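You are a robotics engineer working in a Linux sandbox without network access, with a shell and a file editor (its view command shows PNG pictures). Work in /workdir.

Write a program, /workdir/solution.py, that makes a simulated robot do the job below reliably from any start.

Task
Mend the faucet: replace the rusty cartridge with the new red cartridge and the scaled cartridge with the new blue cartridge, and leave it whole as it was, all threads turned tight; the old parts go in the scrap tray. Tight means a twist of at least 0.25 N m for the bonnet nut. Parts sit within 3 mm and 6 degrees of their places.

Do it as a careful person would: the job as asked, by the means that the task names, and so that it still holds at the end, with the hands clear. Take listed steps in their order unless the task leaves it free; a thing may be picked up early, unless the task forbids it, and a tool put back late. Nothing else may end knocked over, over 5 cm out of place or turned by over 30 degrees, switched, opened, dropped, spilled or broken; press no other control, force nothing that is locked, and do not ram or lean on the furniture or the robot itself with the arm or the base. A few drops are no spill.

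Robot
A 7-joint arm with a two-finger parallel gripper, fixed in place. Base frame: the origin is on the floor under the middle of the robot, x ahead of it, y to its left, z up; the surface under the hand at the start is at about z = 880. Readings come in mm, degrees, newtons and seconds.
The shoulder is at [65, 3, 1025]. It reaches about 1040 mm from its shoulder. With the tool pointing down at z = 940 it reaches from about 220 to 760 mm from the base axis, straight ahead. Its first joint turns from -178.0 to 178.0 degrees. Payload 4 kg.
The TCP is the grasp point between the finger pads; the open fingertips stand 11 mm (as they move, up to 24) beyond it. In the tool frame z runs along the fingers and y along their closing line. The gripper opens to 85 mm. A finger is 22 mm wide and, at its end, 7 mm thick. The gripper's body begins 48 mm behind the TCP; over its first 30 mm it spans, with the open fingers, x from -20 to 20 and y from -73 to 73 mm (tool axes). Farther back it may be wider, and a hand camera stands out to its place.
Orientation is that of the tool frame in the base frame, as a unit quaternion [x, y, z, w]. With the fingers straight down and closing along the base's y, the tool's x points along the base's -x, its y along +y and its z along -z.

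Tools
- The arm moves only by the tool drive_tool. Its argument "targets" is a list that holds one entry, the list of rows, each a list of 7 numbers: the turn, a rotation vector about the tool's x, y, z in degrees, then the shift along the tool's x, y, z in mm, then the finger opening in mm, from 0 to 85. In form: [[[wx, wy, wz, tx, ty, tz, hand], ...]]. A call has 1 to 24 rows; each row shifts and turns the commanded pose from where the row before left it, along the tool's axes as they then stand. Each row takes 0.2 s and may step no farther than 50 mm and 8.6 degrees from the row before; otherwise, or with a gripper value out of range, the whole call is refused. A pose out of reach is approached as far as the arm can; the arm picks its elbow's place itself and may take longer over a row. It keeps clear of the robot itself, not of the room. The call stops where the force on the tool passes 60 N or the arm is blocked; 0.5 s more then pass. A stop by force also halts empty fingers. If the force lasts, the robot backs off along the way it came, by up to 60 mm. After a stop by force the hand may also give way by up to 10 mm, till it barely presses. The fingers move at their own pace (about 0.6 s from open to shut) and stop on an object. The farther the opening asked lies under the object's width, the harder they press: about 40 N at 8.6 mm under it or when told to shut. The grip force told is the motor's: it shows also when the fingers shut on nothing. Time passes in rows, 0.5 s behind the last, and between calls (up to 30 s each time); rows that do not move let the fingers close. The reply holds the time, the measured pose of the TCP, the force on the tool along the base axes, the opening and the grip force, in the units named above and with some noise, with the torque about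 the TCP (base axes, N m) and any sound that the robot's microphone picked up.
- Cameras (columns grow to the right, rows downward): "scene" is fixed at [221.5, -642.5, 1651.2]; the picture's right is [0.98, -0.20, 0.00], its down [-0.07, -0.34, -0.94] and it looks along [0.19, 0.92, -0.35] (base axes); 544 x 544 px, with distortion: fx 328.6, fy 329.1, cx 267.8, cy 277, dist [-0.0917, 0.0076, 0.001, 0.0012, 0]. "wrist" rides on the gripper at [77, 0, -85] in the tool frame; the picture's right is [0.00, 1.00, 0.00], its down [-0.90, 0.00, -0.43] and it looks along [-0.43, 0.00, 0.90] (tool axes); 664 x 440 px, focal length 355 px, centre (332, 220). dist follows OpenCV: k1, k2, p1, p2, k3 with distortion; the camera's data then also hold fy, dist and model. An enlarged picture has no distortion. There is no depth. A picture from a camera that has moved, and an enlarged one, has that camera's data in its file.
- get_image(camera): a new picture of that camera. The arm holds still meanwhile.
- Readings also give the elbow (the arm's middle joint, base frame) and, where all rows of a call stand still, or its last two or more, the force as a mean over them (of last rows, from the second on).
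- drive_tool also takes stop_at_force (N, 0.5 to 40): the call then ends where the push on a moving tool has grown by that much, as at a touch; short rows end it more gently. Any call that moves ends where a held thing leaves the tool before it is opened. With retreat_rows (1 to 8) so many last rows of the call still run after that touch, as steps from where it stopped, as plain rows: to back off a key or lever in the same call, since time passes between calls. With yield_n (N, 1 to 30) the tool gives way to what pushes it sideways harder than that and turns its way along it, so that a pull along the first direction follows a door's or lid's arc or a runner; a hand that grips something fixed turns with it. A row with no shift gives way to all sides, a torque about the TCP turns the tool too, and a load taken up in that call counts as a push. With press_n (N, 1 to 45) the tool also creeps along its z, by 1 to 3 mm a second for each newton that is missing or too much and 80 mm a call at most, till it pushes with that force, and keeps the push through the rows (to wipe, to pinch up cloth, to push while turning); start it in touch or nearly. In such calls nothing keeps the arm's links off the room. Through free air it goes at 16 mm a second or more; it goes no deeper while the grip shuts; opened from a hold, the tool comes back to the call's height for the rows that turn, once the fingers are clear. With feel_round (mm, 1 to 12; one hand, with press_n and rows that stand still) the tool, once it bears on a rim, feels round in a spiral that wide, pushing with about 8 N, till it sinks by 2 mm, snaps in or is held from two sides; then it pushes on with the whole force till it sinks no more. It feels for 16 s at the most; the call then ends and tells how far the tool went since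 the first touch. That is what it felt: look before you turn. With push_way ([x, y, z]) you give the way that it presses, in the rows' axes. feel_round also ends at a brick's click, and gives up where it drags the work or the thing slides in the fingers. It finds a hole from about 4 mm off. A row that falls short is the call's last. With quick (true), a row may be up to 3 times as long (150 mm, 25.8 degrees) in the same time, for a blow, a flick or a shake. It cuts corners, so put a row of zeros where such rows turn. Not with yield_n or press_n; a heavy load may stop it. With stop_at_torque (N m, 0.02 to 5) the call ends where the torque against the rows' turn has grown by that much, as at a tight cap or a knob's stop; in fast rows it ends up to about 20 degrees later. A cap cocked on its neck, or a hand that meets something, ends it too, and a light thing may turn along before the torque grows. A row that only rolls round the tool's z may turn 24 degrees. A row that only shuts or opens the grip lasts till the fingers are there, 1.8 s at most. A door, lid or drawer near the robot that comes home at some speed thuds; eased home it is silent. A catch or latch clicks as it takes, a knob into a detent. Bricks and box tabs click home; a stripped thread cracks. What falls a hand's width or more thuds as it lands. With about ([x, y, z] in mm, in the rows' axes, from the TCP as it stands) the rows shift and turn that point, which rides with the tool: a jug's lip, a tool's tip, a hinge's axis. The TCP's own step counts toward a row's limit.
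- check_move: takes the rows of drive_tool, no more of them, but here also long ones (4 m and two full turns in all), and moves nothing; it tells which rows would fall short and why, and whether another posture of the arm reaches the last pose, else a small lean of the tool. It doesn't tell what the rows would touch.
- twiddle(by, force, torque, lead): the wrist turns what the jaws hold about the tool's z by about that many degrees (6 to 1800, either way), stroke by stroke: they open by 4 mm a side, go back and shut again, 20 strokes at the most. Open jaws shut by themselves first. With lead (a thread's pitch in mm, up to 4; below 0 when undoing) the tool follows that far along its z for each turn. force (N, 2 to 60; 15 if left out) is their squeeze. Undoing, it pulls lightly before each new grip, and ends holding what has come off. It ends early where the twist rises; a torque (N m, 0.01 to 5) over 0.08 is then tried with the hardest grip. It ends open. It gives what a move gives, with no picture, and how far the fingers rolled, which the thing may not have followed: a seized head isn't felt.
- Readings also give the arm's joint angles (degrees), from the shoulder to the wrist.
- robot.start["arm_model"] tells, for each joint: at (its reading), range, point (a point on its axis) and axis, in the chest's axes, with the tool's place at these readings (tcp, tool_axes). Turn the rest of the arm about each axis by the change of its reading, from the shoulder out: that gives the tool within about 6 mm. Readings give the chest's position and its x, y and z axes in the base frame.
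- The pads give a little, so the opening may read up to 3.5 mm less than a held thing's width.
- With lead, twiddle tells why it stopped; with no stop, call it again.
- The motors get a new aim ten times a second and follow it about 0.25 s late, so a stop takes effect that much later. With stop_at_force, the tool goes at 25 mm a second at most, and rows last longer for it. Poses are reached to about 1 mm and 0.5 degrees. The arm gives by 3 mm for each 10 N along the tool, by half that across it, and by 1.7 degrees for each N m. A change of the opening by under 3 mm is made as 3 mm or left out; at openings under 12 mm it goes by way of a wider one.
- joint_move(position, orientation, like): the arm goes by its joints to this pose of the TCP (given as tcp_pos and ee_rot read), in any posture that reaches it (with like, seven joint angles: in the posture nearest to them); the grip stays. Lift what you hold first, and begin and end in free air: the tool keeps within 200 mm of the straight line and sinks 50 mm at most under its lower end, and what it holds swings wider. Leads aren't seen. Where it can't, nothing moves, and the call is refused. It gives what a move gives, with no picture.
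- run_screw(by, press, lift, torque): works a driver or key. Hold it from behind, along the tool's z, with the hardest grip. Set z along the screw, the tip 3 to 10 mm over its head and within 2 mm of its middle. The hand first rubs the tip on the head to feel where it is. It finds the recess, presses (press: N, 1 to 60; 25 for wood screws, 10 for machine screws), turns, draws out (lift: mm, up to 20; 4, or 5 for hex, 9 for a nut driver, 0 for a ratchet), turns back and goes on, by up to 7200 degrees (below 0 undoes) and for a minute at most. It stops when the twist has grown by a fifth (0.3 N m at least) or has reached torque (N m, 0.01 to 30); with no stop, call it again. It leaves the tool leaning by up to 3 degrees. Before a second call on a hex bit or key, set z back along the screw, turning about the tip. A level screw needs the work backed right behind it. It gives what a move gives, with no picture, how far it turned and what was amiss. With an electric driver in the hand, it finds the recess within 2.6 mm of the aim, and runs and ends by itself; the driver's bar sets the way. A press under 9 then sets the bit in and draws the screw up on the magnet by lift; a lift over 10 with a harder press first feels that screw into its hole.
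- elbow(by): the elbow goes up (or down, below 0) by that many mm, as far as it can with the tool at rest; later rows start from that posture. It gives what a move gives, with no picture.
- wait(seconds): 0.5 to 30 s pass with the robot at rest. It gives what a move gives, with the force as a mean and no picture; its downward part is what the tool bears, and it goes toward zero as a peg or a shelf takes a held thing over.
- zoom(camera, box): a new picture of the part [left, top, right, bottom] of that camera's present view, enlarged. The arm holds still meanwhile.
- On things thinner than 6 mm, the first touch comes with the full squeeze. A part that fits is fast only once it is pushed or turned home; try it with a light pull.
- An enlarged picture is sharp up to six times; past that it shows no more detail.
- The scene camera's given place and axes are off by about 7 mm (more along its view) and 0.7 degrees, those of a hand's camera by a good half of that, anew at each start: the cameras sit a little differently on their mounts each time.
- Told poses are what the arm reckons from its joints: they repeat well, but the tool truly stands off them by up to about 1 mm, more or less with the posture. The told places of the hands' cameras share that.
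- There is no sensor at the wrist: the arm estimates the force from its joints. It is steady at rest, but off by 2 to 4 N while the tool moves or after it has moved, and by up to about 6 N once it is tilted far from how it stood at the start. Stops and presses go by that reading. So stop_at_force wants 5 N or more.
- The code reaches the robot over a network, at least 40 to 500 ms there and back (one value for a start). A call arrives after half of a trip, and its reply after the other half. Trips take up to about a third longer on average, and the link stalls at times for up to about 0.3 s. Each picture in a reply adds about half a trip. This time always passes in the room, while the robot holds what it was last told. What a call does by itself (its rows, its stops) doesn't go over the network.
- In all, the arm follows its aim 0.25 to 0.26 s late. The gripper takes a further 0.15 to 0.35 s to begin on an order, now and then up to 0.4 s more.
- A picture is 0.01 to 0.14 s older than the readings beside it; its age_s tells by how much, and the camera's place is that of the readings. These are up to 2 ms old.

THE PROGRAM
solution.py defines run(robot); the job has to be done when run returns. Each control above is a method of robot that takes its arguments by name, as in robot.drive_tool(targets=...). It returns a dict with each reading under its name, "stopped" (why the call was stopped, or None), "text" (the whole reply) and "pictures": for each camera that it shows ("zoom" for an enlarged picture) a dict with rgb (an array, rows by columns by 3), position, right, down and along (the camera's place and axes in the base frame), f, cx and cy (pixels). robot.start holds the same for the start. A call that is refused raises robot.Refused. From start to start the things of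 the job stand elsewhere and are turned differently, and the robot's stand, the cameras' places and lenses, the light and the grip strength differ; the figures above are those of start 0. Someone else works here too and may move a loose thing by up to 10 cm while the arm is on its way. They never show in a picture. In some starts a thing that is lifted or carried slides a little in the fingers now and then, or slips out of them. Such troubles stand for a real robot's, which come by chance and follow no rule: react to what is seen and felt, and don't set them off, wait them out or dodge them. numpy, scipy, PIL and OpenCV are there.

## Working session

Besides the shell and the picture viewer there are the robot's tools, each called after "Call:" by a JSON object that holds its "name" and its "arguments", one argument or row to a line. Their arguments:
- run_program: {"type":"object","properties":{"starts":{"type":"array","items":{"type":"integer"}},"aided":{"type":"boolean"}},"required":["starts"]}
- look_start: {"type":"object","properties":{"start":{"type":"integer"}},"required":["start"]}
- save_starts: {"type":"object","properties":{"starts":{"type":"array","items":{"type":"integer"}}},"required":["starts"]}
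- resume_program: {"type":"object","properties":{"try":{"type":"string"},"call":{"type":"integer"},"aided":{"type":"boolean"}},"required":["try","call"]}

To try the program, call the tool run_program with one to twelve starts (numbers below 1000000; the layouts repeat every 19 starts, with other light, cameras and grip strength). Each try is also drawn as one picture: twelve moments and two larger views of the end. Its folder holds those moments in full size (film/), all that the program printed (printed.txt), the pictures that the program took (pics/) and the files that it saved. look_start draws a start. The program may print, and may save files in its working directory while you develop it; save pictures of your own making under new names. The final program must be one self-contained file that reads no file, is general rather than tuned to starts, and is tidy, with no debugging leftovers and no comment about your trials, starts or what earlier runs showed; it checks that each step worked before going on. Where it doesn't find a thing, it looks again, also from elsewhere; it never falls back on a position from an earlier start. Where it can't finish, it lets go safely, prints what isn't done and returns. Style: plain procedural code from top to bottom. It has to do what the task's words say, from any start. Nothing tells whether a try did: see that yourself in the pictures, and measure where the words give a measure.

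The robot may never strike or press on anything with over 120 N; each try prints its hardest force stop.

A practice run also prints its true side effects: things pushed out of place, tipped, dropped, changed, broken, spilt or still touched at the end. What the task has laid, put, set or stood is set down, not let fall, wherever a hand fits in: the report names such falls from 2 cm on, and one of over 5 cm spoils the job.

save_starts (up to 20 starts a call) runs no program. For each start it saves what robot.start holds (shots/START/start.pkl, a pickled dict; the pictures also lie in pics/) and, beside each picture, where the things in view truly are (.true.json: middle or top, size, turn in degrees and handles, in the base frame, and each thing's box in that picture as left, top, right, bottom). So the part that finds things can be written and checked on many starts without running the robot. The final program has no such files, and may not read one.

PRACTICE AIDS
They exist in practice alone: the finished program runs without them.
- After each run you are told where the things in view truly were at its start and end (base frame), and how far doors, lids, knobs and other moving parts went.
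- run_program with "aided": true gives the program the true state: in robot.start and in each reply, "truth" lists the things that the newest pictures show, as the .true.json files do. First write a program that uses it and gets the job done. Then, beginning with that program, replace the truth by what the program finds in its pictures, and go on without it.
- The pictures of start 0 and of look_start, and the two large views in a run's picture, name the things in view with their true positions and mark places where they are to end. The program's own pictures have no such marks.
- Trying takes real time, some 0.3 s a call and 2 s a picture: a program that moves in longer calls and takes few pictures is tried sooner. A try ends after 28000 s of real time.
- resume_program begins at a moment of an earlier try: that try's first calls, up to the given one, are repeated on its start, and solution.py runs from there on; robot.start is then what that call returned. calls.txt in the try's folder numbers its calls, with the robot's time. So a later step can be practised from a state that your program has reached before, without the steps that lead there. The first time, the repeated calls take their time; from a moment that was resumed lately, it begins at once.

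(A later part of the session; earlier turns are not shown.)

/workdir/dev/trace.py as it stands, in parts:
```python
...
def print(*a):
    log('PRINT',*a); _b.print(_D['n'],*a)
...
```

View /workdir/v/y.png

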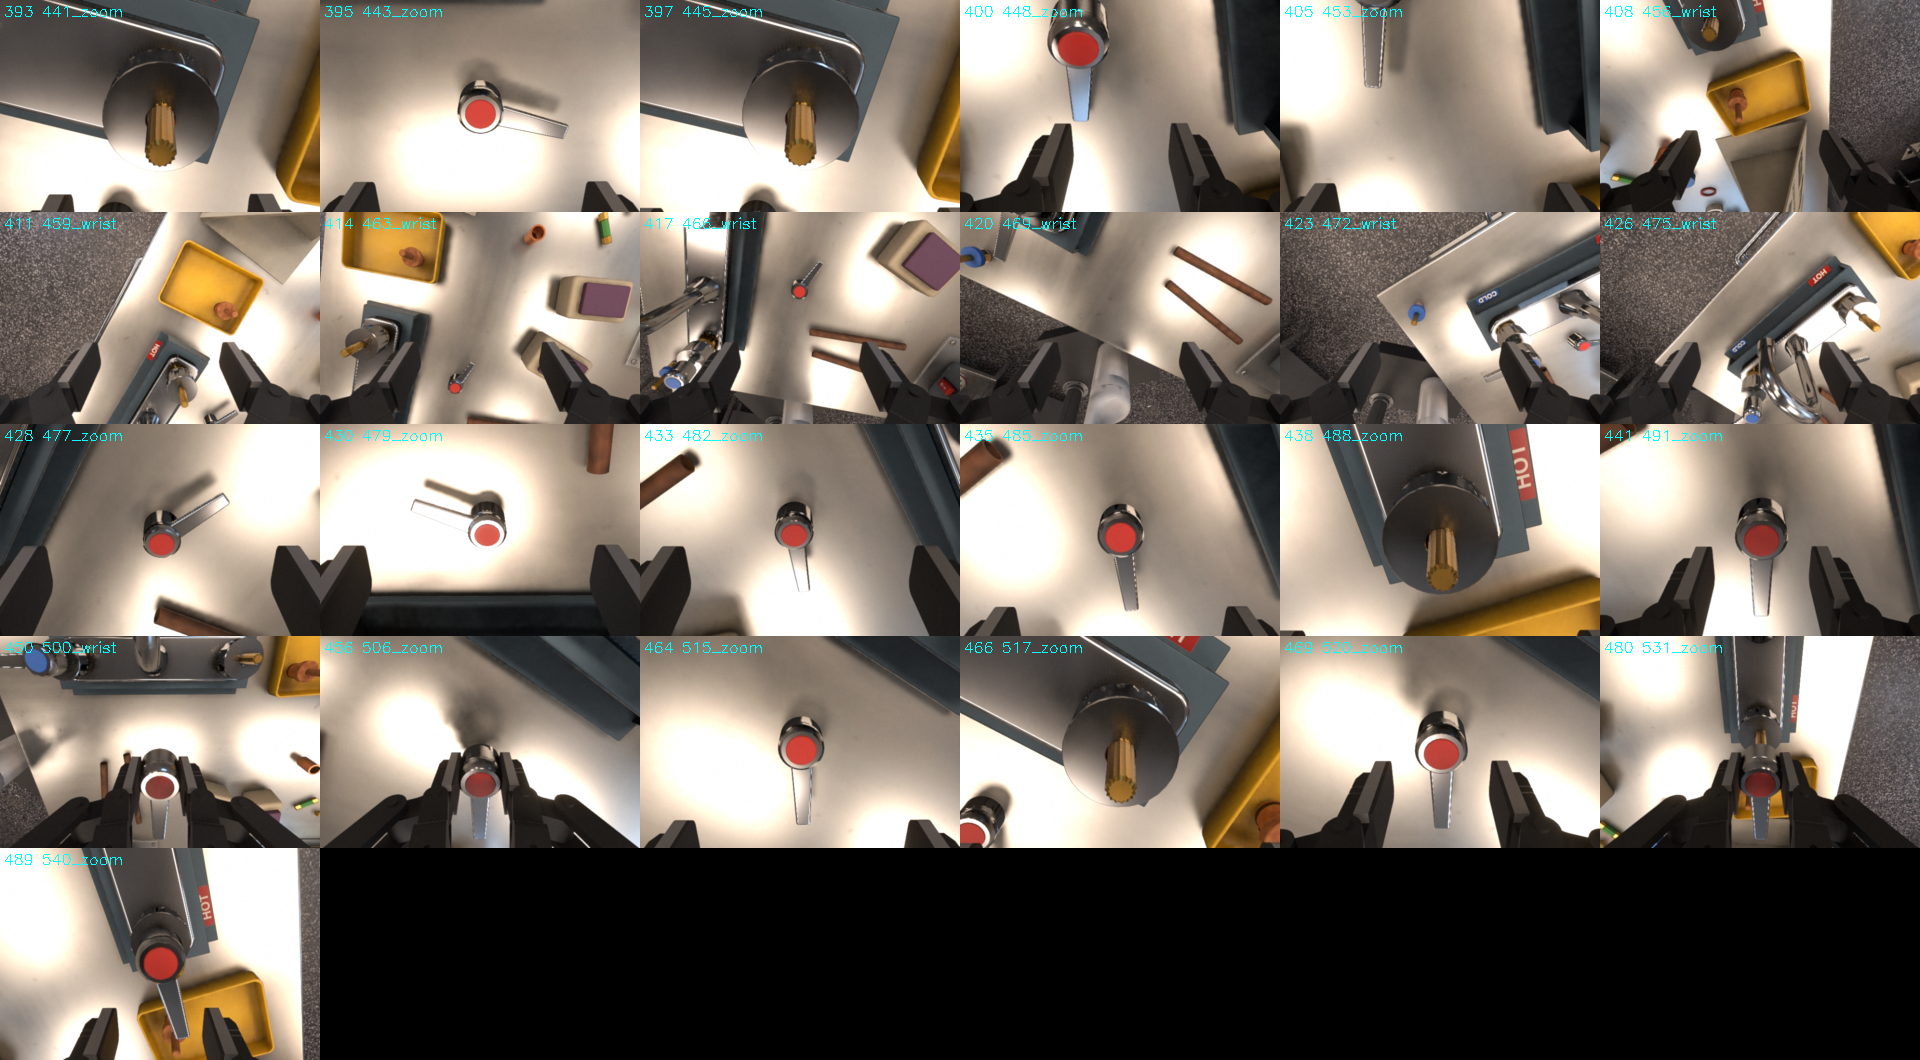

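Call:
{"name": "run_program", "arguments": {
  "starts": [1612,1613,1614,1615,1616,1617,1618,1700,1701,1702,1703,1704],
  "aided": false
}}

```text
start 1612: the program ran to its end; ended at 1497 s after 857 calls; force stops 0; side effects: none; picture: runs/072_start1612/film.png
truly, at the start (base frame, mm): red cartridge middle [198.0, 361.0, 915.0], turned -57.0 degrees; blue cartridge middle [245.0, 144.0, 915.0], turned 136.0 degrees; bonnet nut middle [532.0, 275.0, 970.0], turned -180.0 degrees; hot lever handle middle [553.0, 275.0, 1009.0], turned 180.0 degrees; bonnet nut middle [328.0, 275.0, 970.0], turned -180.0 degrees; cold lever handle middle [307.0, 275.0, 1009.0], turned 180.0 degrees; rusty cartridge middle [532.0, 275.0, 979.0], turned -180.0 degrees; faucet scrap top [657.0, 271.0, 884.0], turned -176.0 degrees; copper pipe piece middle [377.0, 0.0, 887.0], turned 94.0 degrees; copper pipe piece middle [308.0, -20.0, 887.0], turned 83.0 degrees; tool battery middle [545.0, -25.0, 910.0], turned -17.0 degrees; tool battery middle [670.0, -50.0, 910.0], turned 9.0 degrees; faucet stand middle [430.0, 290.0, 985.0], turned 180.0 degrees
truly, at the end (base frame, mm): red cartridge middle [531.0, 275.0, 979.0], turned 178.0 degrees; bonnet nut middle [531.0, 275.0, 970.0], turned -180.0 degrees; hot lever handle middle [553.0, 275.0, 1009.0], turned 179.0 degrees; bonnet nut middle [328.0, 274.0, 970.0], turned -174.0 degrees; cold lever handle middle [307.0, 274.0, 1009.0], turned -180.0 degrees; rusty cartridge middle [642.0, 234.0, 919.0], turned -179.0 degrees; scaled cartridge middle [636.0, 305.0, 919.0], turned 160.0 degrees; faucet scrap top [657.0, 271.0, 884.0], turned -176.0 degrees; scrap tray middle [657.0, 271.0, 895.0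], turned -176.0 degrees; faucet stand middle [430.0, 290.0, 985.0], turned -180.0 degrees; copper coupling middle [746.0, 75.0, 896.0], turned 25.0 degrees; tool battery middle [545.0, -25.0, 910.0], turned -17.0 degrees; thread tape spool middle [847.0, 61.0, 888.0], turned 63.0 degrees; tool battery middle [670.0, -50.0, 910.0], turned 9.0 degrees; faucet leaflet middle [1021.0, 254.0, 1013.0], turned -180.0 degrees; thirty amp fuse middle [791.0, -42.0, 887.0], turned 32.0 degrees
truly, parts that move: drain drawer slides from 0 (shut) to 344 (open) mm: 0 at the start, 0 to 0 on the way, 0 at the end
The hot bonnet nut is tight, at about 0.62 N m.
The cold bonnet nut is tight, at about 0.66 N m.
Both cartridges are replaced, the faucet is whole again and the old parts are in the scrap tray.

start 1613: the program ran to its end; ended at 1397 s after 867 calls; force stops 0; side effects: none; picture: runs/072_start1613/film.png
truly, at the start (base frame, mm): red cartridge middle [313.0, 189.0, 915.0], turned 13.0 degrees; blue cartridge middle [200.0, 207.0, 915.0], turned 178.0 degrees; bonnet nut middle [394.0, 429.0, 970.0], turned -135.0 degrees; hot lever handle middle [409.0, 444.0, 1009.0], turned -135.0 degrees; bonnet nut middle [250.0, 285.0, 970.0], turned -135.0 degrees; cold lever handle middle [235.0, 270.0, 1009.0], turned -135.0 degrees; faucet scrap top [526.0, 502.0, 884.0], turned -160.0 degrees; faucet stand middle [311.0, 368.0, 985.0], turned -135.0 degrees; copper pipe piece middle [479.0, 125.0, 887.0], turned 139.0 degrees; copper pipe piece middle [444.0, 62.0, 887.0], turned 128.0 degrees; scrap tray middle [526.0, 502.0, 895.0], turned -160.0 degrees; drain drawer middle [409.0, 445.0, 761.0], slid to 0.0 (shut 0.0, open 344.0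); tool battery middle [615.0, 226.0, 910.0], turned 28.0 degrees
truly, at the end (base frame, mm): bonnet nut middle [394.0, 429.0, 970.0], turned -133.0 degrees; hot lever handle middle [409.0, 444.0, 1009.0], turned -135.0 degrees; bonnet nut middle [250.0, 285.0, 970.0], turned -134.0 degrees; cold lever handle middle [234.0, 270.0, 1010.0], turned -136.0 degrees; rusty cartridge middle [520.0, 461.0, 919.0], turned -140.0 degrees; scaled cartridge middle [498.0, 529.0, 919.0], turned -120.0 degrees; faucet scrap top [526.0, 502.0, 884.0], turned -160.0 degrees; scrap tray middle [526.0, 502.0, 895.0], turned -160.0 degrees; faucet stand middle [311.0, 368.0, 985.0], turned -135.0 degrees; copper coupling middle [687.0, 439.0, 896.0], turned 70.0 degrees; thread tape spool middle [768.0, 501.0, 888.0], turned 108.0 degrees; tool battery middle [615.0, 226.0, 910.0], turned 28.0 degrees; tool battery middle [721.0, 297.0, 910.0], turned 54.0 degrees; faucet leaflet middle [732.0, 743.0, 1013.0], turned -131.0 degrees; trap washer middle [823.0, 581.0, 882.0], turned -15.0 degrees; copper pipe piece middle [479.0, 125.0, 887.0], turned 139.0 degrees
truly, parts that move: drain drawer slides from 0 (shut) to 344 (open) mm: 0 at the start, 0 to 0 on the way, 0 at the end
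The hot bonnet nut is tight, at about 0.65 N m.
The cold bonnet nut is tight, at about 0.67 N m.
Both cartridges are replaced, the faucet is whole again and the old parts are in the scrap tray.

start 1614: the program ran to its end; ended at 1512 s after 872 calls; force stops 0; side effects: none; picture: runs/072_start1614/film.png
truly, at the start (base frame, mm): red cartridge middle [497.0, 446.0, 915.0], turned -26.0 degrees; blue cartridge middle [506.0, 204.0, 915.0], turned -36.0 degrees; bonnet nut middle [582.0, 325.0, 970.0], turned -180.0 degrees; hot lever handle middle [603.0, 325.0, 1009.0], turned -180.0 degrees; bonnet nut middle [378.0, 325.0, 970.0], turned -180.0 degrees; cold lever handle middle [357.0, 325.0, 1009.0], turned -180.0 degrees; faucet scrap top [733.0, 319.0, 884.0], turned 153.0 degrees; copper pipe piece middle [358.0, 30.0, 887.0], turned 83.0 degrees; copper pipe piece middle [427.0, 50.0, 887.0], turned 94.0 degrees; faucet stand middle [480.0, 340.0, 985.0], turned -180.0 degrees; tool battery middle [595.0, 25.0, 910.0], turned -17.0 degrees
truly, at the end (base frame, mm): bonnet nut middle [582.0, 325.0, 970.0], turned -178.0 degrees; hot lever handle middle [603.0, 325.0, 1009.0], turned 179.0 degrees; bonnet nut middle [378.0, 325.0, 970.0], turned -105.0 degrees; cold lever handle middle [357.0, 325.0, 1010.0], turned -180.0 degrees; rusty cartridge middle [699.0, 292.0, 919.0], turned 166.0 degrees; scaled cartridge middle [748.0, 309.0, 919.0], turned 140.0 degrees; faucet scrap top [733.0, 319.0, 884.0], turned 153.0 degrees; scrap tray middle [733.0, 319.0, 895.0], turned 153.0 degrees; copper coupling middle [796.0, 125.0, 896.0], turned 25.0 degrees; faucet stand middle [480.0, 340.0, 985.0], turned 180.0 degrees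; thread tape spool middle [897.0, 111.0, 888.0], turned 63.0 degrees; drain drawer middle [604.0, 326.0, 761.0], slid to 0.0 (shut 0.0, open 344.0); tool battery middle [720.0, 0.0, 910.0], turned 9.0 degrees; tool battery middle [595.0, 25.0, 910.0], turned -17.0 degrees; thirty amp fuse middle [841.0, 8.0, 887.0], turned 32.0 degrees; trap washer middle [993.0, 129.0, 882.0], turned -60.0 degrees
truly, parts that move: drain drawer slides from 0 (shut) to 344 (open) mm: 0 at the start, 0 to 0 on the way, 0 at the end; tape drawer slides from 0 (shut) to 344 (open) mm: 0 at the start, 0 to 0 on the way, 0 at the end
The hot bonnet nut is tight, at about 0.71 N m.
Trying again: the cold bonnet nut has slid in the fingers.
The cold bonnet nut is tight, at about 0.81 N m.
Both cartridges are replaced, the faucet is whole again and the old parts are in the scrap tray.

start 1615: the program ran to its end; ended at 1358 s after 819 calls; force stops 0; side effects: none; picture: runs/072_start1615/film.png
truly, at the start (base frame, mm): red cartridge middle [368.0, 52.0, 915.0], turned 35.0 degrees; blue cartridge middle [291.0, 80.0, 915.0], turned 96.0 degrees; bonnet nut middle [532.0, 175.0, 970.0], turned -180.0 degrees; hot lever handle middle [553.0, 175.0, 1009.0], turned -180.0 degrees; bonnet nut middle [328.0, 175.0, 970.0], turned -180.0 degrees; cold lever handle middle [307.0, 175.0, 1009.0], turned -180.0 degrees; faucet scrap top [717.0, 168.0, 884.0], turned -172.0 degrees; copper pipe piece middle [377.0, -100.0, 887.0], turned 94.0 degrees; copper pipe piece middle [308.0, -120.0, 887.0], turned 83.0 degrees; faucet stand middle [430.0, 190.0, 985.0], turned -180.0 degrees; tool battery middle [545.0, -125.0, 910.0], turned -17.0 degrees; tool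 battery middle [670.0, -150.0, 910.0], turned 9.0 degrees
truly, at the end (base frame, mm): red cartridge middle [532.0, 175.0, 979.0], turned -1.0 degrees; bonnet nut middle [532.0, 175.0, 970.0], turned 170.0 degrees; hot lever handle middle [553.0, 175.0, 1009.0], turned 179.0 degrees; bonnet nut middle [328.0, 175.0, 970.0], turned -179.0 degrees; cold lever handle middle [307.0, 175.0, 1010.0], turned -179.0 degrees; rusty cartridge middle [706.0, 129.0, 919.0], turned -180.0 degrees; scaled cartridge middle [696.0, 201.0, 919.0], turned 140.0 degrees; faucet scrap top [717.0, 168.0, 884.0], turned -172.0 degrees; scrap tray middle [717.0, 168.0, 895.0], turned -172.0 degrees; faucet stand middle [430.0, 190.0, 985.0], turned 180.0 degrees; copper coupling middle [746.0, -25.0, 896.0], turned 25.0 degrees; thread tape spool middle [847.0, -39.0, 888.0], turned 63.0 degrees; tool battery middle [545.0, -125.0, 910.0], turned -17.0 degrees; faucet leaflet middle [1021.0, 206.0, 1013.0], turned -179.0 degrees; tool battery middle [670.0, -150.0, 910.0], turned 9.0 degrees; trap washer middle [943.0, -21.0, 882.0], turned -60.0 degrees
truly, parts that move: drain drawer slides from 0 (shut) to 344 (open) mm: 0 at the start, 0 to 0 on the way, 0 at the end
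The hot bonnet nut is tight, at about 0.65 N m.
The cold bonnet nut is tight, at about 0.63 N m.
Both cartridges are replaced, the faucet is whole again and the old parts are in the scrap tray.

start 1616: the program ran to its end; ended at 1262 s after 858 calls; force stops 0; side effects: none; picture: runs/072_start1616/film.png
truly, at the start (base frame, mm): red cartridge middle [114.0, -248.0, 915.0], turned 133.0 degrees; blue cartridge middle [177.0, -234.0, 915.0], turned -41.0 degrees; bonnet nut middle [175.0, -532.0, 970.0], turned 90.0 degrees; hot lever handle middle [175.0, -553.0, 1009.0], turned 90.0 degrees; bonnet nut middle [175.0, -328.0, 970.0], turned 90.0 degrees; cold lever handle middle [175.0, -307.0, 1009.0], turned 90.0 degrees; scaled cartridge middle [175.0, -328.0, 979.0], turned 90.0 degrees; faucet scrap top [101.0, -642.0, 884.0], turned 89.0 degrees; copper pipe piece middle [-100.0, -377.0, 887.0], turned 4.0 degrees; copper pipe piece middle [-120.0, -308.0, 887.0], turned -7.0 degrees; tool battery middle [-125.0, -545.0, 910.0], turned -107.0 degrees; faucet stand middle [190.0, -430.0, 985.0], turned 90.0 degrees; tool battery middle [-150.0, -670.0, 910.0], turned -81.0 degrees; scrap tray middle [101.0, -642.0, 895.0], turned 89.0 degrees
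truly, at the end (base frame, mm): bonnet nut middle [175.0, -532.0, 970.0], turned 90.0 degrees; hot lever handle middle [175.0, -553.0, 1009.0], turned 90.0 degrees; bonnet nut middle [175.0, -328.0, 970.0], turned 95.0 degrees; cold lever handle middle [175.0, -307.0, 1009.0], turned 90.0 degrees; rusty cartridge middle [67.0, -624.0, 919.0], turned 80.0 degrees; scaled cartridge middle [139.0, -624.0, 919.0], turned 19.0 degrees; faucet scrap top [101.0, -642.0, 884.0], turned 89.0 degrees; scrap tray middle [101.0, -642.0, 895.0], turned 89.0 degrees; faucet stand middle [190.0, -430.0, 985.0], turned 90.0 degrees; copper coupling middle [-25.0, -746.0, 896.0], turned -65.0 degrees; tool battery middle [-125.0, -545.0, 910.0], turned -107.0 degrees; drain drawer middle [176.0, -554.0, 761.0], slid to 0.0 (shut 0.0, open 344.0); tool battery middle [-150.0, -670.0, 910.0], turned -81.0 degrees; thread tape spool middle [-39.0, -847.0, 888.0], turned -27.0 degrees; thirty amp fuse middle [-142.0, -791.0, 887.0], turned -58.0 degrees; copper pipe piece middle [-100.0, -377.0, 887.0], turned 4.0 degrees
truly, parts that move: drain drawer slides from 0 (shut) to 344 (open) mm: 0 at the start, 0 to 0 on the way, 0 at the end; tape drawer slides from 0 (shut) to 344 (open) mm: 0 at the start, 0 to 0 on the way, 0 at the end
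The hot bonnet nut is tight, at about 0.70 N m.
The cold bonnet nut is tight, at about 0.71 N m.
Trying again: the cold handle has moved.
Trying again: the cold handle has moved.
Both cartridges are replaced, the faucet is whole again and the old parts are in the scrap tray.

start 1617: the program ran to its end; ended at 1391 s after 985 calls; force stops 0; side effects: none; picture: runs/072_start1617/film.png
truly, at the start (base frame, mm): red cartridge middle [385.0, 50.0, 915.0], turned -107.0 degrees; blue cartridge middle [270.0, -52.0, 915.0], turned -120.0 degrees; bonnet nut middle [570.0, -181.0, 970.0], turned 135.0 degrees; hot lever handle middle [586.0, -197.0, 1009.0], turned 135.0 degrees; bonnet nut middle [427.0, -38.0, 970.0], turned 135.0 degrees; cold lever handle middle [411.0, -22.0, 1009.0], turned 135.0 degrees; rusty cartridge middle [570.0, -181.0, 979.0], turned 135.0 degrees; faucet scrap top [665.0, -317.0, 884.0], turned 149.0 degrees; copper pipe piece middle [267.0, -267.0, 887.0], turned 49.0 degrees; faucet stand middle [509.0, -98.0, 985.0], turned 135.0 degrees; tool battery middle [368.0, -403.0, 910.0], turned -62.0 degrees; copper pipe piece middle [203.0, -232.0, 887.0], turned 38.0 degrees; tool battery middle [439.0, -509.0, 910.0], turned -36.0 degrees; scrap tray middle [665.0, -317.0, 895.0], turned 149.0 degrees; copper coupling middle [581.0, -474.0, 896.0], turned -20.0 degrees
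truly, at the end (base frame, mm): bonnet nut middle [570.0, -181.0, 970.0], turned 142.0 degrees; hot lever handle middle [586.0, -197.0, 1009.0], turned 135.0 degrees; bonnet nut middle [427.0, -38.0, 970.0], turned 139.0 degrees; cold lever handle middle [411.0, -22.0, 1009.0], turned 135.0 degrees; rusty cartridge middle [633.0, -340.0, 919.0], turned 120.0 degrees; scaled cartridge middle [669.0, -276.0, 919.0], turned 100.0 degrees; faucet scrap top [665.0, -317.0, 884.0], turned 149.0 degrees; scrap tray middle [665.0, -317.0, 895.0], turned 149.0 degrees; copper coupling middle [581.0, -474.0, 896.0], turned -20.0 degrees; faucet stand middle [509.0, -99.0, 985.0], turned 135.0 degrees; thread tape spool middle [643.0, -556.0, 888.0], turned 18.0 degrees; tool battery middle [368.0, -403.0, 910.0], turned -62.0 degrees; tool battery middle [439.0, -509.0, 910.0], turned -36.0 degrees; faucet leaflet middle [906.0, -520.0, 1013.0], turned 137.0 degrees; thirty amp fuse middle [530.0, -589.0, 887.0], turned -13.0 degrees; trap washer middle [723.0, -610.0, 882.0], turned -105.0 degrees
truly, parts that move: drain drawer slides from 0 (shut) to 344 (open) mm: 0 at the start, 0 to 0 on the way, 0 at the end
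Trying again: the red cartridge sits twisted.
The hot bonnet nut is tight, at about 0.60 N m.
Trying again: the blue cartridge sits twisted.
The cold bonnet nut is tight, at about 0.78 N m.
Both cartridges are replaced, the faucet is whole again and the old parts are in the scrap tray.

start 1618: the program ran to its end; ended at 1451 s after 812 calls; force stops 0; side effects: none; picture: runs/072_start1618/film.png
truly, at the start (base frame, mm): red cartridge middle [261.0, 75.0, 915.0], turned -14.0 degrees; blue cartridge middle [241.0, 140.0, 915.0], turned -11.0 degrees; bonnet nut middle [582.0, 25.0, 970.0], turned -180.0 degrees; hot lever handle middle [603.0, 25.0, 1009.0], turned -180.0 degrees; bonnet nut middle [378.0, 25.0, 970.0], turned -180.0 degrees; cold lever handle middle [357.0, 25.0, 1009.0], turned -180.0 degrees; scaled cartridge middle [378.0, 25.0, 979.0], turned -180.0 degrees; faucet scrap top [718.0, -30.0, 884.0], turned 155.0 degrees; copper pipe piece middle [358.0, -270.0, 887.0], turned 83.0 degrees; copper pipe piece middle [427.0, -250.0, 887.0], turned 94.0 degrees; tool battery middle [595.0, -275.0, 910.0], turned -17.0 degrees; faucet stand middle [480.0, 40.0, 985.0], turned -180.0 degrees
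truly, at the end (base frame, mm): red cartridge middle [581.0, 26.0, 979.0], turned -1.0 degrees; bonnet nut middle [582.0, 25.0, 970.0], turned -176.0 degrees; hot lever handle middle [603.0, 25.0, 1009.0], turned 180.0 degrees; bonnet nut middle [378.0, 25.0, 970.0], turned -169.0 degrees; cold lever handle middle [357.0, 26.0, 1010.0], turned 179.0 degrees; rusty cartridge middle [689.0, -56.0, 919.0], turned -180.0 degrees; scaled cartridge middle [719.0, 9.0, 919.0], turned -160.0 degrees; faucet scrap top [718.0, -30.0, 884.0], turned 155.0 degrees; scrap tray middle [718.0, -30.0, 895.0], turned 155.0 degrees; copper coupling middle [796.0, -175.0, 896.0], turned 25.0 degrees; faucet stand middle [480.0, 41.0, 985.0], turned -180.0 degrees; thread tape spool middle [897.0, -189.0, 888.0], turned 63.0 degrees; tool battery middle [595.0, -275.0, 910.0], turned -17.0 degrees; tool battery middle [720.0, -300.0, 910.0], turned 9.0 degrees; thirty amp fuse middle [841.0, -292.0, 887.0], turned 32.0 degrees; faucet leaflet middle [1062.0, 35.0, 1013.0], turned -176.0 degrees
truly, parts that move: drain drawer slides from 0 (shut) to 344 (open) mm: 0 at the start, 0 to 0 on the way, 0 at the end
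The hot bonnet nut is tight, at about 0.51 N m.
The cold bonnet nut is tight, at about 0.80 N m.
Both cartridges are replaced, the faucet is whole again and the old parts are in the scrap tray.

start 1700: the program ran to its end; ended at 1542 s after 883 calls; force stops 0; side effects: none; picture: runs/072_start1700/film.png
truly, at the start (base frame, mm): red cartridge middle [400.0, -252.0, 915.0], turned -135.0 degrees; blue cartridge middle [242.0, -482.0, 915.0], turned 17.0 degrees; bonnet nut middle [375.0, -532.0, 970.0], turned 90.0 degrees; hot lever handle middle [375.0, -553.0, 1009.0], turned 90.0 degrees; bonnet nut middle [375.0, -328.0, 970.0], turned 90.0 degrees; cold lever handle middle [375.0, -307.0, 1009.0], turned 90.0 degrees; faucet scrap top [342.0, -663.0, 884.0], turned 95.0 degrees
truly, at the end (base frame, mm): bonnet nut middle [373.0, -532.0, 970.0], turned 137.0 degrees; hot lever handle middle [374.0, -554.0, 1009.0], turned 90.0 degrees; bonnet nut middle [374.0, -329.0, 970.0], turned 106.0 degrees; cold lever handle middle [374.0, -307.0, 1009.0], turned 91.0 degrees; rusty cartridge middle [304.0, -652.0, 919.0], turned 40.0 degrees; scaled cartridge middle [374.0, -648.0, 919.0], turned -60.0 degrees; faucet scrap top [342.0, -663.0, 884.0], turned 95.0 degrees; scrap tray middle [342.0, -663.0, 895.0], turned 95.0 degrees; faucet stand middle [389.0, -430.0, 985.0], turned 90.0 degrees; copper coupling middle [175.0, -746.0, 896.0], turned -65.0 degrees; tool battery middle [75.0, -545.0, 910.0], turned -107.0 degrees; tool battery middle [50.0, -670.0, 910.0], turned -81.0 degrees; thread tape spool middle [161.0, -847.0, 888.0], turned -27.0 degrees; faucet leaflet middle [374.0, -977.0, 1013.0], turned 90.0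 degrees; copper pipe piece middle [100.0, -377.0, 887.0], turned 4.0 degrees; trap washer middle [179.0, -943.0, 882.0], turned -150.0 degrees
truly, parts that move: drain drawer slides from 0 (shut) to 344 (open) mm: 0 at the start, 0 to 0 on the way, 0 at the end
Trying again: the hot handle did not come along.
Trying again: the red cartridge has moved.
The hot bonnet nut is tight, at about 0.75 N m.
The cold bonnet nut is tight, at about 0.65 N m.
Both cartridges are replaced, the faucet is whole again and the old parts are in the scrap tray.

start 1701: the program ran to its end; ended at 1439 s after 886 calls; force stops 0; side effects: none; picture: runs/072_start1701/film.png
truly, at the start (base frame, mm): red cartridge middle [450.0, 42.0, 915.0], turned 140.0 degrees; blue cartridge middle [319.0, -24.0, 915.0], turned 23.0 degrees; bonnet nut middle [535.0, -217.0, 970.0], turned 135.0 degrees; hot lever handle middle [550.0, -232.0, 1009.0], turned 135.0 degrees; bonnet nut middle [391.0, -73.0, 970.0], turned 135.0 degrees; cold lever handle middle [376.0, -58.0, 1009.0], turned 135.0 degrees; faucet scrap top [663.0, -306.0, 884.0], turned 114.0 degrees; faucet stand middle [474.0, -134.0, 985.0], turned 135.0 degrees
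truly, at the end (base frame, mm): red cartridge middle [535.0, -217.0, 979.0], turned 135.0 degrees; bonnet nut middle [535.0, -217.0, 970.0], turned 142.0 degrees; hot lever handle middle [550.0, -232.0, 1009.0], turned 134.0 degrees; bonnet nut middle [391.0, -73.0, 970.0], turned 140.0 degrees; cold lever handle middle [376.0, -58.0, 1009.0], turned 135.0 degrees; rusty cartridge middle [623.0, -302.0, 919.0], turned 140.0 degrees; scaled cartridge middle [689.0, -274.0, 919.0], turned 140.0 degrees; faucet scrap top [664.0, -306.0, 884.0], turned 114.0 degrees; scrap tray middle [664.0, -306.0, 895.0], turned 114.0 degrees; faucet stand middle [474.0, -134.0, 985.0], turned 135.0 degrees; copper coupling middle [546.0, -509.0, 896.0], turned -20.0 degrees; drain drawer middle [552.0, -232.0, 761.0], slid to 0.0 (shut 0.0, open 344.0); faucet leaflet middle [871.0, -550.0, 1013.0], turned 136.0 degrees; thread tape spool middle [607.0, -591.0, 888.0], turned 18.0 degrees; tool battery middle [333.0, -438.0, 910.0], turned -62.0 degrees; tool battery middle [403.0, -544.0, 910.0], turned -36.0 degrees
truly, parts that move: drain drawer slides from 0 (shut) to 344 (open) mm: 0 at the start, 0 to 0 on the way, 0 at the end; tape drawer slides from 0 (shut) to 344 (open) mm: 0 at the start, 0 to 0 on the way, 0 at the end
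Trying again: the red cartridge has slid in the fingers.
The hot bonnet nut is tight, at about 0.82 N m.
The cold bonnet nut is tight, at about 0.77 N m.
Both cartridges are replaced, the faucet is whole again and the old parts are in the scrap tray.

start 1702: the program ran to its end; ended at 1336 s after 896 calls; force stops 0; side effects: none; picture: runs/072_start1702/film.png
truly, at the start (base frame, mm): red cartridge middle [389.0, 55.0, 915.0], turned -128.0 degrees; blue cartridge middle [406.0, 111.0, 915.0], turned 20.0 degrees; bonnet nut middle [570.0, -181.0, 970.0], turned 135.0 degrees; hot lever handle middle [586.0, -197.0, 1009.0], turned 135.0 degrees; bonnet nut middle [427.0, -38.0, 970.0], turned 135.0 degrees; cold lever handle middle [411.0, -22.0, 1009.0], turned 135.0 degrees; scaled cartridge middle [427.0, -38.0, 979.0], turned 135.0 degrees; faucet scrap top [687.0, -270.0, 884.0], turned 139.0 degrees; faucet stand middle [509.0, -98.0, 985.0], turned 135.0 degrees
truly, at the end (base frame, mm): bonnet nut middle [570.0, -181.0, 970.0], turned 137.0 degrees; hot lever handle middle [586.0, -197.0, 1009.0], turned 134.0 degrees; bonnet nut middle [427.0, -38.0, 970.0], turned 137.0 degrees; cold lever handle middle [411.0, -22.0, 1009.0], turned 135.0 degrees; rusty cartridge middle [647.0, -284.0, 919.0], turned 120.0 degrees; scaled cartridge middle [696.0, -231.0, 919.0], turned 120.0 degrees; faucet scrap top [687.0, -270.0, 884.0], turned 139.0 degrees; scrap tray middle [687.0, -270.0, 895.0], turned 139.0 degrees; faucet stand middle [509.0, -99.0, 985.0], turned 135.0 degrees; copper coupling middle [581.0, -474.0, 896.0], turned -20.0 degrees; drain drawer middle [587.0, -196.0, 761.0], slid to 0.0 (shut 0.0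, open 344.0); faucet leaflet middle [868.0, -507.0, 1013.0], turned 130.0 degrees; tool battery middle [368.0, -403.0, 910.0], turned -62.0 degrees; thread tape spool middle [643.0, -556.0, 888.0], turned 18.0 degrees; tool battery middle [439.0, -509.0, 910.0], turned -36.0 degrees; thirty amp fuse middle [530.0, -589.0, 887.0], turned -13.0 degrees
truly, parts that move: drain drawer slides from 0 (shut) to 344 (open) mm: 0 at the start, 0 to 0 on the way, 0 at the end
The hot bonnet nut is tight, at about 0.65 N m.
The cold bonnet nut is tight, at about 0.80 N m.
Both cartridges are replaced, the faucet is whole again and the old parts are in the scrap tray.

start 1703: the program ran to its end; ended at 1371 s after 840 calls; force stops 0; side effects: none; picture: runs/072_start1703/film.png
truly, at the start (base frame, mm): red cartridge middle [209.0, 356.0, 915.0], turned 159.0 degrees; blue cartridge middle [291.0, 161.0, 915.0], turned 176.0 degrees; bonnet nut middle [532.0, 275.0, 970.0], turned -180.0 degrees; hot lever handle middle [553.0, 275.0, 1009.0], turned -180.0 degrees; bonnet nut middle [328.0, 275.0, 970.0], turned -180.0 degrees; cold lever handle middle [307.0, 275.0, 1009.0], turned -180.0 degrees; scaled cartridge middle [328.0, 275.0, 979.0], turned -180.0 degrees; faucet scrap top [646.0, 278.0, 884.0], turned -179.0 degrees; faucet stand middle [430.0, 290.0, 985.0], turned -180.0 degrees
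truly, at the end (base frame, mm): red cartridge middle [531.0, 275.0, 979.0], turned -180.0 degrees; bonnet nut middle [532.0, 275.0, 970.0], turned 177.0 degrees; hot lever handle middle [553.0, 275.0, 1009.0], turned -180.0 degrees; bonnet nut middle [328.0, 275.0, 970.0], turned -147.0 degrees; cold lever handle middle [307.0, 275.0, 1009.0], turned -180.0 degrees; rusty cartridge middle [628.0, 243.0, 919.0], turned 180.0 degrees; scaled cartridge middle [629.0, 314.0, 919.0], turned 120.0 degrees; faucet scrap top [646.0, 278.0, 884.0], turned -179.0 degrees; scrap tray middle [646.0, 278.0, 895.0], turned -179.0 degrees; faucet stand middle [430.0, 290.0, 985.0], turned -180.0 degrees; copper coupling middle [746.0, 75.0, 896.0], turned 25.0 degrees; faucet leaflet middle [961.0, 255.0, 1013.0], turned -178.0 degrees; tool battery middle [545.0, -25.0, 910.0], turned -17.0 degrees; thread tape spool middle [847.0, 61.0, 888.0], turned 63.0 degrees; tool battery middle [670.0, -50.0, 910.0], turned 9.0 degrees; copper pipe piece middle [377.0, 0.0, 887.0], turned 94.0 degrees
truly, parts that move: drain drawer slides from 0 (shut) to 344 (open) mm: 0 at the start, 0 to 0 on the way, 0 at the end
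The hot bonnet nut is tight, at about 0.58 N m.
The cold bonnet nut is tight, at about 0.70 N m.
Both cartridges are replaced, the faucet is whole again and the old parts are in the scrap tray.

start 1704: the program ran to its end; ended at 1401 s after 842 calls; force stops 0; side effects: none; picture: runs/072_start1704/film.png
truly, at the start (base frame, mm): red cartridge middle [409.0, 41.0, 915.0], turned -32.0 degrees; blue cartridge middle [254.0, -111.0, 915.0], turned 128.0 degrees; bonnet nut middle [570.0, -252.0, 970.0], turned 135.0 degrees; hot lever handle middle [586.0, -267.0, 1009.0], turned 135.0 degrees; bonnet nut middle [427.0, -108.0, 970.0], turned 135.0 degrees; cold lever handle middle [411.0, -93.0, 1009.0], turned 135.0 degrees; scaled cartridge middle [427.0, -108.0, 979.0], turned 135.0 degrees; faucet scrap top [685.0, -375.0, 884.0], turned 154.0 degrees; copper pipe piece middle [267.0, -337.0, 887.0], turned 49.0 degrees; copper pipe piece middle [204.0, -303.0, 887.0], turned 38.0 degrees; tool battery middle [368.0, -474.0, 910.0], turned -62.0 degrees; faucet stand middle [509.0, -169.0, 985.0], turned 135.0 degrees; tool battery middle [439.0, -580.0, 910.0], turned -36.0 degrees
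truly, at the end (base frame, mm): bonnet nut middle [571.0, -252.0, 970.0], turned 134.0 degrees; hot lever handle middle [586.0, -267.0, 1009.0], turned 134.0 degrees; bonnet nut middle [427.0, -108.0, 970.0], turned 136.0 degrees; cold lever handle middle [411.0, -93.0, 1009.0], turned 135.0 degrees; rusty cartridge middle [687.0, -336.0, 919.0], turned 120.0 degrees; scaled cartridge middle [656.0, -401.0, 919.0], turned 120.0 degrees; faucet scrap top [685.0, -375.0, 884.0], turned 154.0 degrees; scrap tray middle [685.0, -375.0, 895.0], turned 154.0 degrees; copper coupling middle [581.0, -545.0, 896.0], turned -20.0 degrees; faucet stand middle [509.0, -169.0, 985.0], turned 135.0 degrees; thread tape spool middle [643.0, -627.0, 888.0], turned 18.0 degrees; tool battery middle [439.0, -580.0, 910.0], turned -36.0 degrees; tool battery middle [368.0, -474.0, 910.0], turned -62.0 degrees; thirty amp fuse middle [530.0, -660.0, 887.0], turned -13.0 degrees; trap washer middle [723.0, -681.0, 882.0], turned -105.0 degrees; faucet leaflet middle [912.0, -603.0, 1013.0], turned 138.0 degrees
truly, parts that move: drain drawer slides from 0 (shut) to 344 (open) mm: 0 at the start, 0 to 0 on the way, 0 at the end
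The hot bonnet nut is tight, at about 0.70 N m.
The cold bonnet nut is tight, at about 0.66 N m.
Both cartridges are replaced, the faucet is whole again and the old parts are in the scrap tray.
```

```bash
cd /workdir && cmp solution.py old/solution_final_068.py && echo same && python3 dev/seat.py '072_*'
```

```text
same
```

View /workdir/v/z.png

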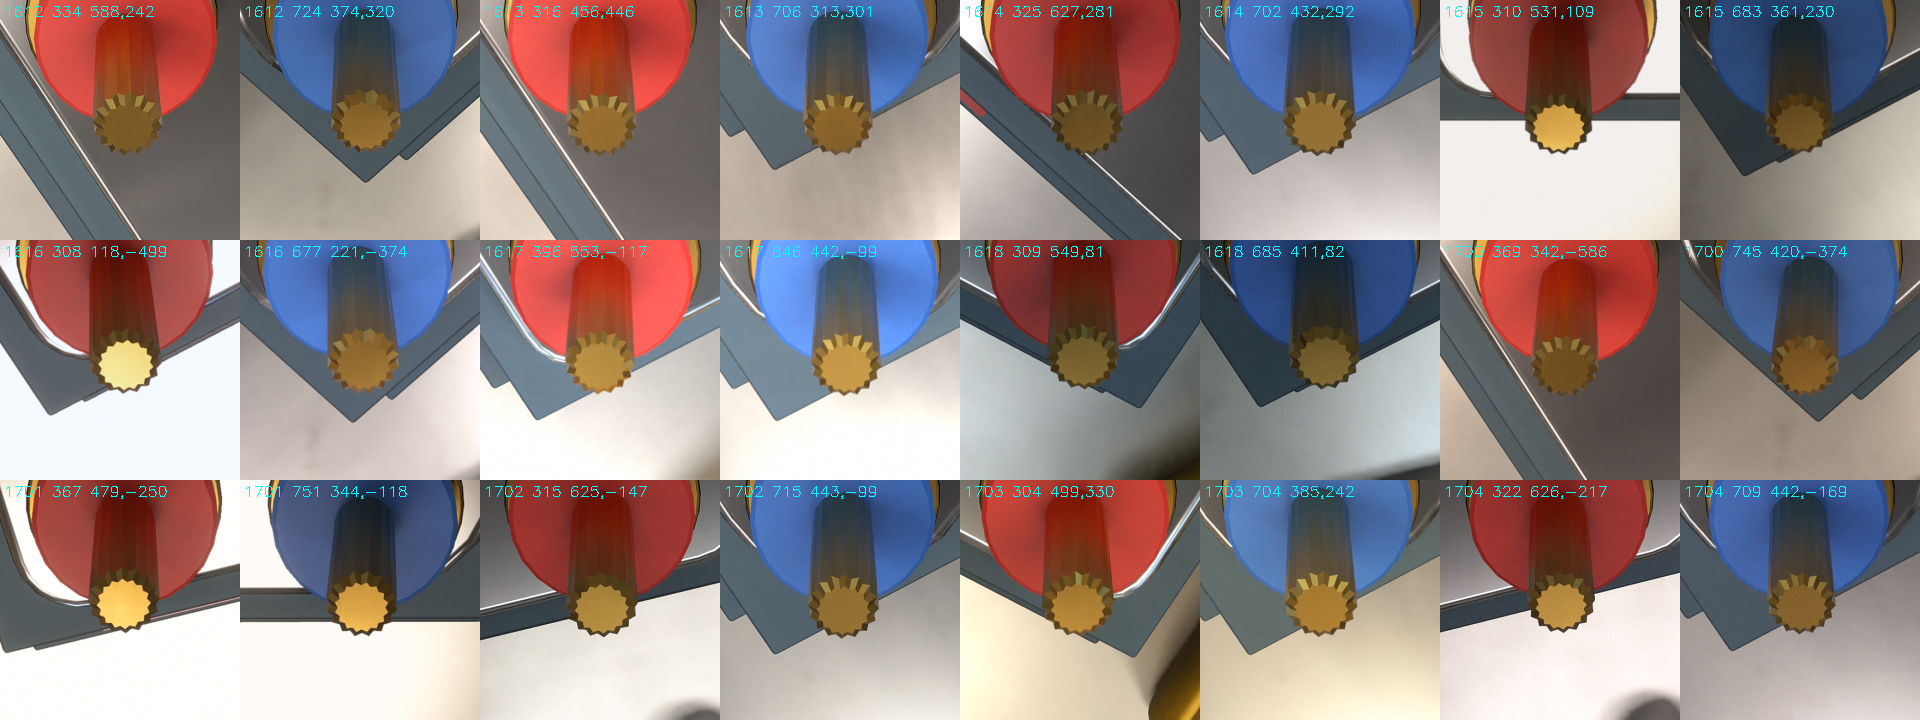

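```bash
cd /workdir && python3 - <<'E'
for s in (1614,1700,1703,1618):
    L=[l.split() for l in open(f'/workdir/runs/072_start{s}/calls.txt')]
    out=[];n=0
    for k,l in enumerate(L):
        if l[3]=='drive_tool': n+=1
        else:
            if n>35: out.append((int(L[k-1][0]),n,L[k-1][1]))
            n=0
    print(s,out)
E
cat src/a_head.py; grep -n "def view_from" -A32 src/*.py; grep -n "def look_closely" -A22 src/*.py
```

```text
1614 [(176, 43, '317.4'), (383, 68, '690.5'), (541, 70, '948.8'), (804, 94, '1403.0')]
1700 [(210, 48, '378.1'), (422, 68, '778.8'), (592, 70, '1052.2'), (808, 92, '1429.1')]
1703 [(174, 46, '291.4'), (378, 82, '644.1'), (548, 70, '898.1'), (786, 107, '1283.7')]
1618 [(169, 37, '304.6'), (374, 77, '690.4'), (522, 73, '949.1'), (753, 102, '1356.3')]
"""Mend the faucet: swap both cartridges, tighten the nuts, put the handles back.

Lengths are in mm and angles in degrees, in the robot's base frame. A hand's yaw is the
direction of the tool's x axis, which is the side that carries the camera. A part has a foot
(the middle of its underside) and axes: z runs up through it, x along its lever or its ports.
"""
from itertools import product

import cv2
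import numpy as np
from scipy.optimize import least_squares, minimize
from scipy.spatial.transform import Rotation

UP = np.array([0.0, 0.0, 1.0])

# The arm.
SHOULDER = np.array([60.0, 0.0, 1025.0])
UPPER_ARM, FOREARM = 421.0, 314.0
ARM_REACH = 722.0           # shoulder to wrist centre, short of the stretched arm
ARM_FOLDED = 265.0          # the same, short of the folded arm
STRONG_REACH = 460.0        # out to here from the shoulder, the wrist can pull hard upward
NEAREST = 175.0             # from the first joint's axis to the TCP
HAND_LENGTH = 310.0         # wrist centre to TCP
WRIST_BEND = (30.0, 113.0)  # between forearm and fingers, with a reserve
ROLL_RANGE = 155.0          # of the last joint, with a reserve
TIP = 24.0                  # shut fingertips beyond the TCP

# The faucet. Heights count from the bench.
VALVE_SPACING = 203.2
CAP_HEIGHT = 143.5
CAP_RADIUS = 9.5
BASE_PLATE = (0, 138, 55, 0, 8)     # the stand's boxes: middle, half length, half width, bottom, top
TOP_PLATE = (0, 138, 40, 35, 42)
DECK = (0, 126, 29, 42, 62)
STAND = (BASE_PLATE, TOP_PLATE, DECK, (-135, 3, 39, 8, 40), (135, 3, 39, 8, 40))
STEM_TEETH = (68.2, 4.1, 4.75)      # sixteen: height over the foot, inner and outer radius
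NUT_WIDTH = 42.8
NUT_GRIP = 24.5             # the TCP over the nut's foot
NUT_OPENING = 58.0
THREAD_PITCH = 1.5
THREAD_LENGTH = 4.5
SNUG_TORQUE = 0.5           # N m: ends a stroke at the seat
TIGHT_TORQUE = (0.45, 0.7)  # N m: the least that will do, and the aim; the arm's reading of it is coarse
TRAY_HALF = (55.0, 75.0)
TRAY_FLOOR = 4.0
TRAY_HEIGHT = 30.0

# Kinds of part: a stack of drums (from, to, radius) with further circles (height, radius) on it,
# the foot's height on the valve, where it can be gripped (the TCP's height, the width there), the
# tilts at which it may come to rest, and the share of its outline that makes sure of it at any tilt.
# A handle also has a lever, and a height at which its rim is rounded.
SEAT = {'drums': [(0, 25.3, 16.5)], 'circles': [(26, 12.65), (24.3, 11.4)], 'top': 26, 'seated': 64}
CARTRIDGE = {'drums': [(1, 25.6, 11), (25.6, 34.2, 15), (35, 68, 4.75)], 'circles': [(69.2, 3.5), (7.5, 11.25)],
             'top': 69, 'seated': 64, 'grips': [(61.5, 9.6), (30, 30)],
             'tilts': (0, 20, 40, 60, 81, 100, 120, 140), 'share': 0.4}
NUT = {'drums': [(0.8, 25.3, 21.35)], 'circles': [(25.5, 5.5), (0.5, 18)],
       'top': 26, 'seated': 77, 'grips': [(NUT_GRIP, NUT_WIDTH)],
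       'tilts': (0, 20, 40, 70, 90, 110, 140, 160, 180), 'share': 0.42}
HANDLE = {'drums': [(0.6, 24, 14.45)], 'circles': [(27.4, 12), (28.1, CAP_RADIUS), (0.1, 6.3)],
          'top': 28.5, 'seated': 115, 'grips': [(26, 28.3)], 'rounded': 24, 'lever': True,
          'tilts': (0, 20, 45, 70, 90, 110, 135, 160, 180), 'share': 0.3}
LEVER_RIM = np.array([(15, 6.2, 0), (58.5, 4.6, 0), (58.5, -4.6, 0), (15, -6.2, 0)])
LEVER_FACES = (19, 23)      # heights over the handle's foot

LAST_RESORT = 50000         # the cost of a hand's pose that may brush against something

S = {}                      # latest readings and all that has been found so far


class Trouble(Exception):
    """A step that went wrong."""


# ---------------------------------------------------------------- geometry

def by_first(entry):
    return entry[0]


def best_first(entries):
    return sorted(entries, key=by_first, reverse=True)


def wrap(angle, period=360.0):
    return (angle + period / 2) % period - period / 2


def heading(angle):
    angle = np.radians(angle)
    return np.stack([np.cos(angle), np.sin(angle), 0 * angle], -1)


def bearing(vector):
    return np.degrees(np.arctan2(vector[1], vector[0]))


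def azimuth(point):
    return bearing(point - SHOULDER)


def at_height(point, z):
    return np.array([point[0], point[1], z], float)


def apart(a, b):
    """Distance as seen from above."""
    return float(np.hypot(a[0] - b[0], a[1] - b[1]))


def unit(vector):
    return vector / max(np.linalg.norm(vector), 1e-9)


def turn(rotvec):
    return Rotation.from_rotvec(rotvec, degrees=True).as_matrix()


def angle_between(axes, other):
    return np.degrees(Rotation.from_matrix(axes.T @ other).magnitude())


def swing(a, b):
    """Rotation vector of the shortest turn from direction a to direction b."""
    axis = np.cross(a, b)
    return unit(axis) * np.degrees(np.arctan2(np.linalg.norm(axis), a @ b))


def hand_axes(yaw, lean=(0.0, 0.0, 0.0)):
    """Tool axes for fingers down at this yaw, then leant by a rotation vector."""
    return turn(lean) @ np.column_stack([heading(yaw), heading(yaw - 90), -UP])


def yaw_and_lean(axes):
    lean = swing(-UP, axes[:, 2])
    return bearing(turn(-lean) @ axes[:, 0]), lean


def fingertip(width):
    """How far the fingertips stand beyond the TCP at this opening."""
    return TIP - 13 * (max(width, 0) / 85) ** 2.4


def ceiling(point, axes):
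    """Highest TCP over this point that the arm reaches with these tool axes."""
    wrist = point - HAND_LENGTH * axes[:, 2]
    room = ARM_REACH ** 2 - apart(wrist, SHOULDER) ** 2
    return SHOULDER[2] + np.sign(room) * np.sqrt(abs(room)) + HAND_LENGTH * axes[2, 2]


def forearm(point, axes):
    """The forearm's direction, in the tool's axes, when the elbow is on top."""
    wrist = point - HAND_LENGTH * axes[:, 2] - SHOULDER
    span = np.linalg.norm(wrist)
    bend = np.arccos(np.clip((FOREARM ** 2 + span ** 2 - UPPER_ARM ** 2) / (2 * FOREARM * span), -1, 1))
    slope = np.arcsin(wrist[2] / span) - bend
    return (np.cos(slope) * unit(at_height(wrist, 0)) + np.sin(slope) * UP) @ axes


def last_joint(point, axes):
    return bearing(forearm(point, axes))


def strain(point, axes):
    """How far a pose lies beyond the arm's easy range, in degrees or the like; below zero within it."""
    wrist, arm = point - HAND_LENGTH * axes[:, 2], forearm(point, axes)
    bend = np.degrees(np.arccos(np.clip(arm[2], -1, 1)))
    near = max(NEAREST - min(apart(point, SHOULDER), apart(wrist, SHOULDER)), ARM_FOLDED - np.linalg.norm(wrist - SHOULDER))
    return max(point[2] - ceiling(point, axes), near / 3, abs(bearing(arm)) - ROLL_RANGE,
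               WRIST_BEND[0] - bend, 1.5 * (bend - WRIST_BEND[1]))


def reachable(point, axes):
    return strain(point, axes) <= 0


src/d_camera.py:48:def view_from(point, slant, distance, yaws=(), without=(), used=()):
src/d_camera.py-49-    """Take the camera to a clear sight of the point, `slant` off the fingers' way: near one of the yaws, or far from
src/d_camera.py-50-    the used ones. Tells the yaw."""
src/d_camera.py-51-    options = []
src/d_camera.py-52-    for lean in (0, 15):
src/d_camera.py-53-        for farther in (0, 40, 80):
src/d_camera.py-54-            for yaw in range(0, 360, 15):
src/d_camera.py-55-                R = hand_axes(yaw, -lean * heading(azimuth(point) + 90))
src/d_camera.py-56-                back = R @ [np.sin(np.radians(slant)), 0, -np.cos(np.radians(slant))]
src/d_camera.py-57-                p = point + (distance + farther) * back - R @ S['eye']
src/d_camera.py-58-                if reachable(p, R):
src/d_camera.py-59-                    effort = np.linalg.norm(p - S['p']) + abs(last_joint(p, R) - last_joint(S['p'], S['R']))
src/d_camera.py-60-                    off = min((abs(wrap(yaw - wanted)) for wanted in yaws), default=0)
src/d_camera.py-61-                    off += 120 - min([abs(wrap(yaw - other)) for other in used] + [120])
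src/d_camera.py-62-                    options.append((4 * lean + farther + 0.2 * effort + 3 * off, p, R, back))
src/d_camera.py-63-    options.sort(key=by_first)
src/d_camera.py-64-    blocks, others, points = obstacles(), obstacles(without), hand_points(max(S['width'], S['grip']))
src/d_camera.py-65-    for margin in (15, 5, -100):
src/d_camera.py-66-        for _, p, R, back in options:
src/d_camera.py-67-            sight_line = point + np.arange(10, distance, 8)[:, None] * back
src/d_camera.py-68-            if distances(others, sight_line).min() > margin and room(blocks, points, [(p, R)]) > 12:
src/d_camera.py-69-                travel(p, R)
src/d_camera.py-70-                return yaw_and_lean(R)[0]
src/d_camera.py-71-    raise Trouble('there is no place to look from')
src/d_camera.py-72-
src/d_camera.py-73-
src/d_camera.py-74-def project(view, points):
src/d_camera.py-75-    local = (np.asarray(points, float) - view['p']) @ view['R']
src/d_camera.py-76-    xy = local[..., :2] / np.maximum(local[..., 2:], 1.0)
src/d_camera.py-77-    if view['dist'] is not None:
src/d_camera.py-78-        k1, k2, p1, p2, k3 = view['dist']
src/d_camera.py-79-        x, y = np.moveaxis(np.clip(xy, -1.5, 1.5), -1, 0)
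src/d_camera.py-80-        r = x * x + y * y
src/d_camera.py:37:def look_closely(point, half):
src/d_camera.py-38-    """An enlarged wrist picture of all within `half` mm of a point."""
src/d_camera.py-39-    view = on_hand(S['lens'], S['p'], S['R'], S['mount'])
src/d_camera.py-40-    size = np.array(view['rgb'].shape[1::-1])
src/d_camera.py-41-    depth = max((point - view['p']) @ view['R'][:, 2], 1.0)
src/d_camera.py-42-    span = size * np.clip(2 * half * view['f'][0] / depth / size[1], 1 / 6, 1)
src/d_camera.py-43-    corner = np.clip(project(view, point) - span / 2, 0, size - span)
src/d_camera.py-44-    box = [int(x) for x in (*corner, *(corner + span))]
src/d_camera.py-45-    return wrist_view(S['robot'].zoom(camera='wrist', box=box)['pictures']['zoom'])
src/d_camera.py-46-
src/d_camera.py-47-
src/d_camera.py-48-def view_from(point, slant, distance, yaws=(), without=(), used=()):
src/d_camera.py-49-    """Take the camera to a clear sight of the point, `slant` off the fingers' way: near one of the yaws, or far from
src/d_camera.py-50-    the used ones. Tells the yaw."""
src/d_camera.py-51-    options = []
src/d_camera.py-52-    for lean in (0, 15):
src/d_camera.py-53-        for farther in (0, 40, 80):
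src/d_camera.py-54-            for yaw in range(0, 360, 15):
src/d_camera.py-55-                R = hand_axes(yaw, -lean * heading(azimuth(point) + 90))
src/d_camera.py-56-                back = R @ [np.sin(np.radians(slant)), 0, -np.cos(np.radians(slant))]
src/d_camera.py-57-                p = point + (distance + farther) * back - R @ S['eye']
src/d_camera.py-58-                if reachable(p, R):
src/d_camera.py-59-                    effort = np.linalg.norm(p - S['p']) + abs(last_joint(p, R) - last_joint(S['p'], S['R']))
```

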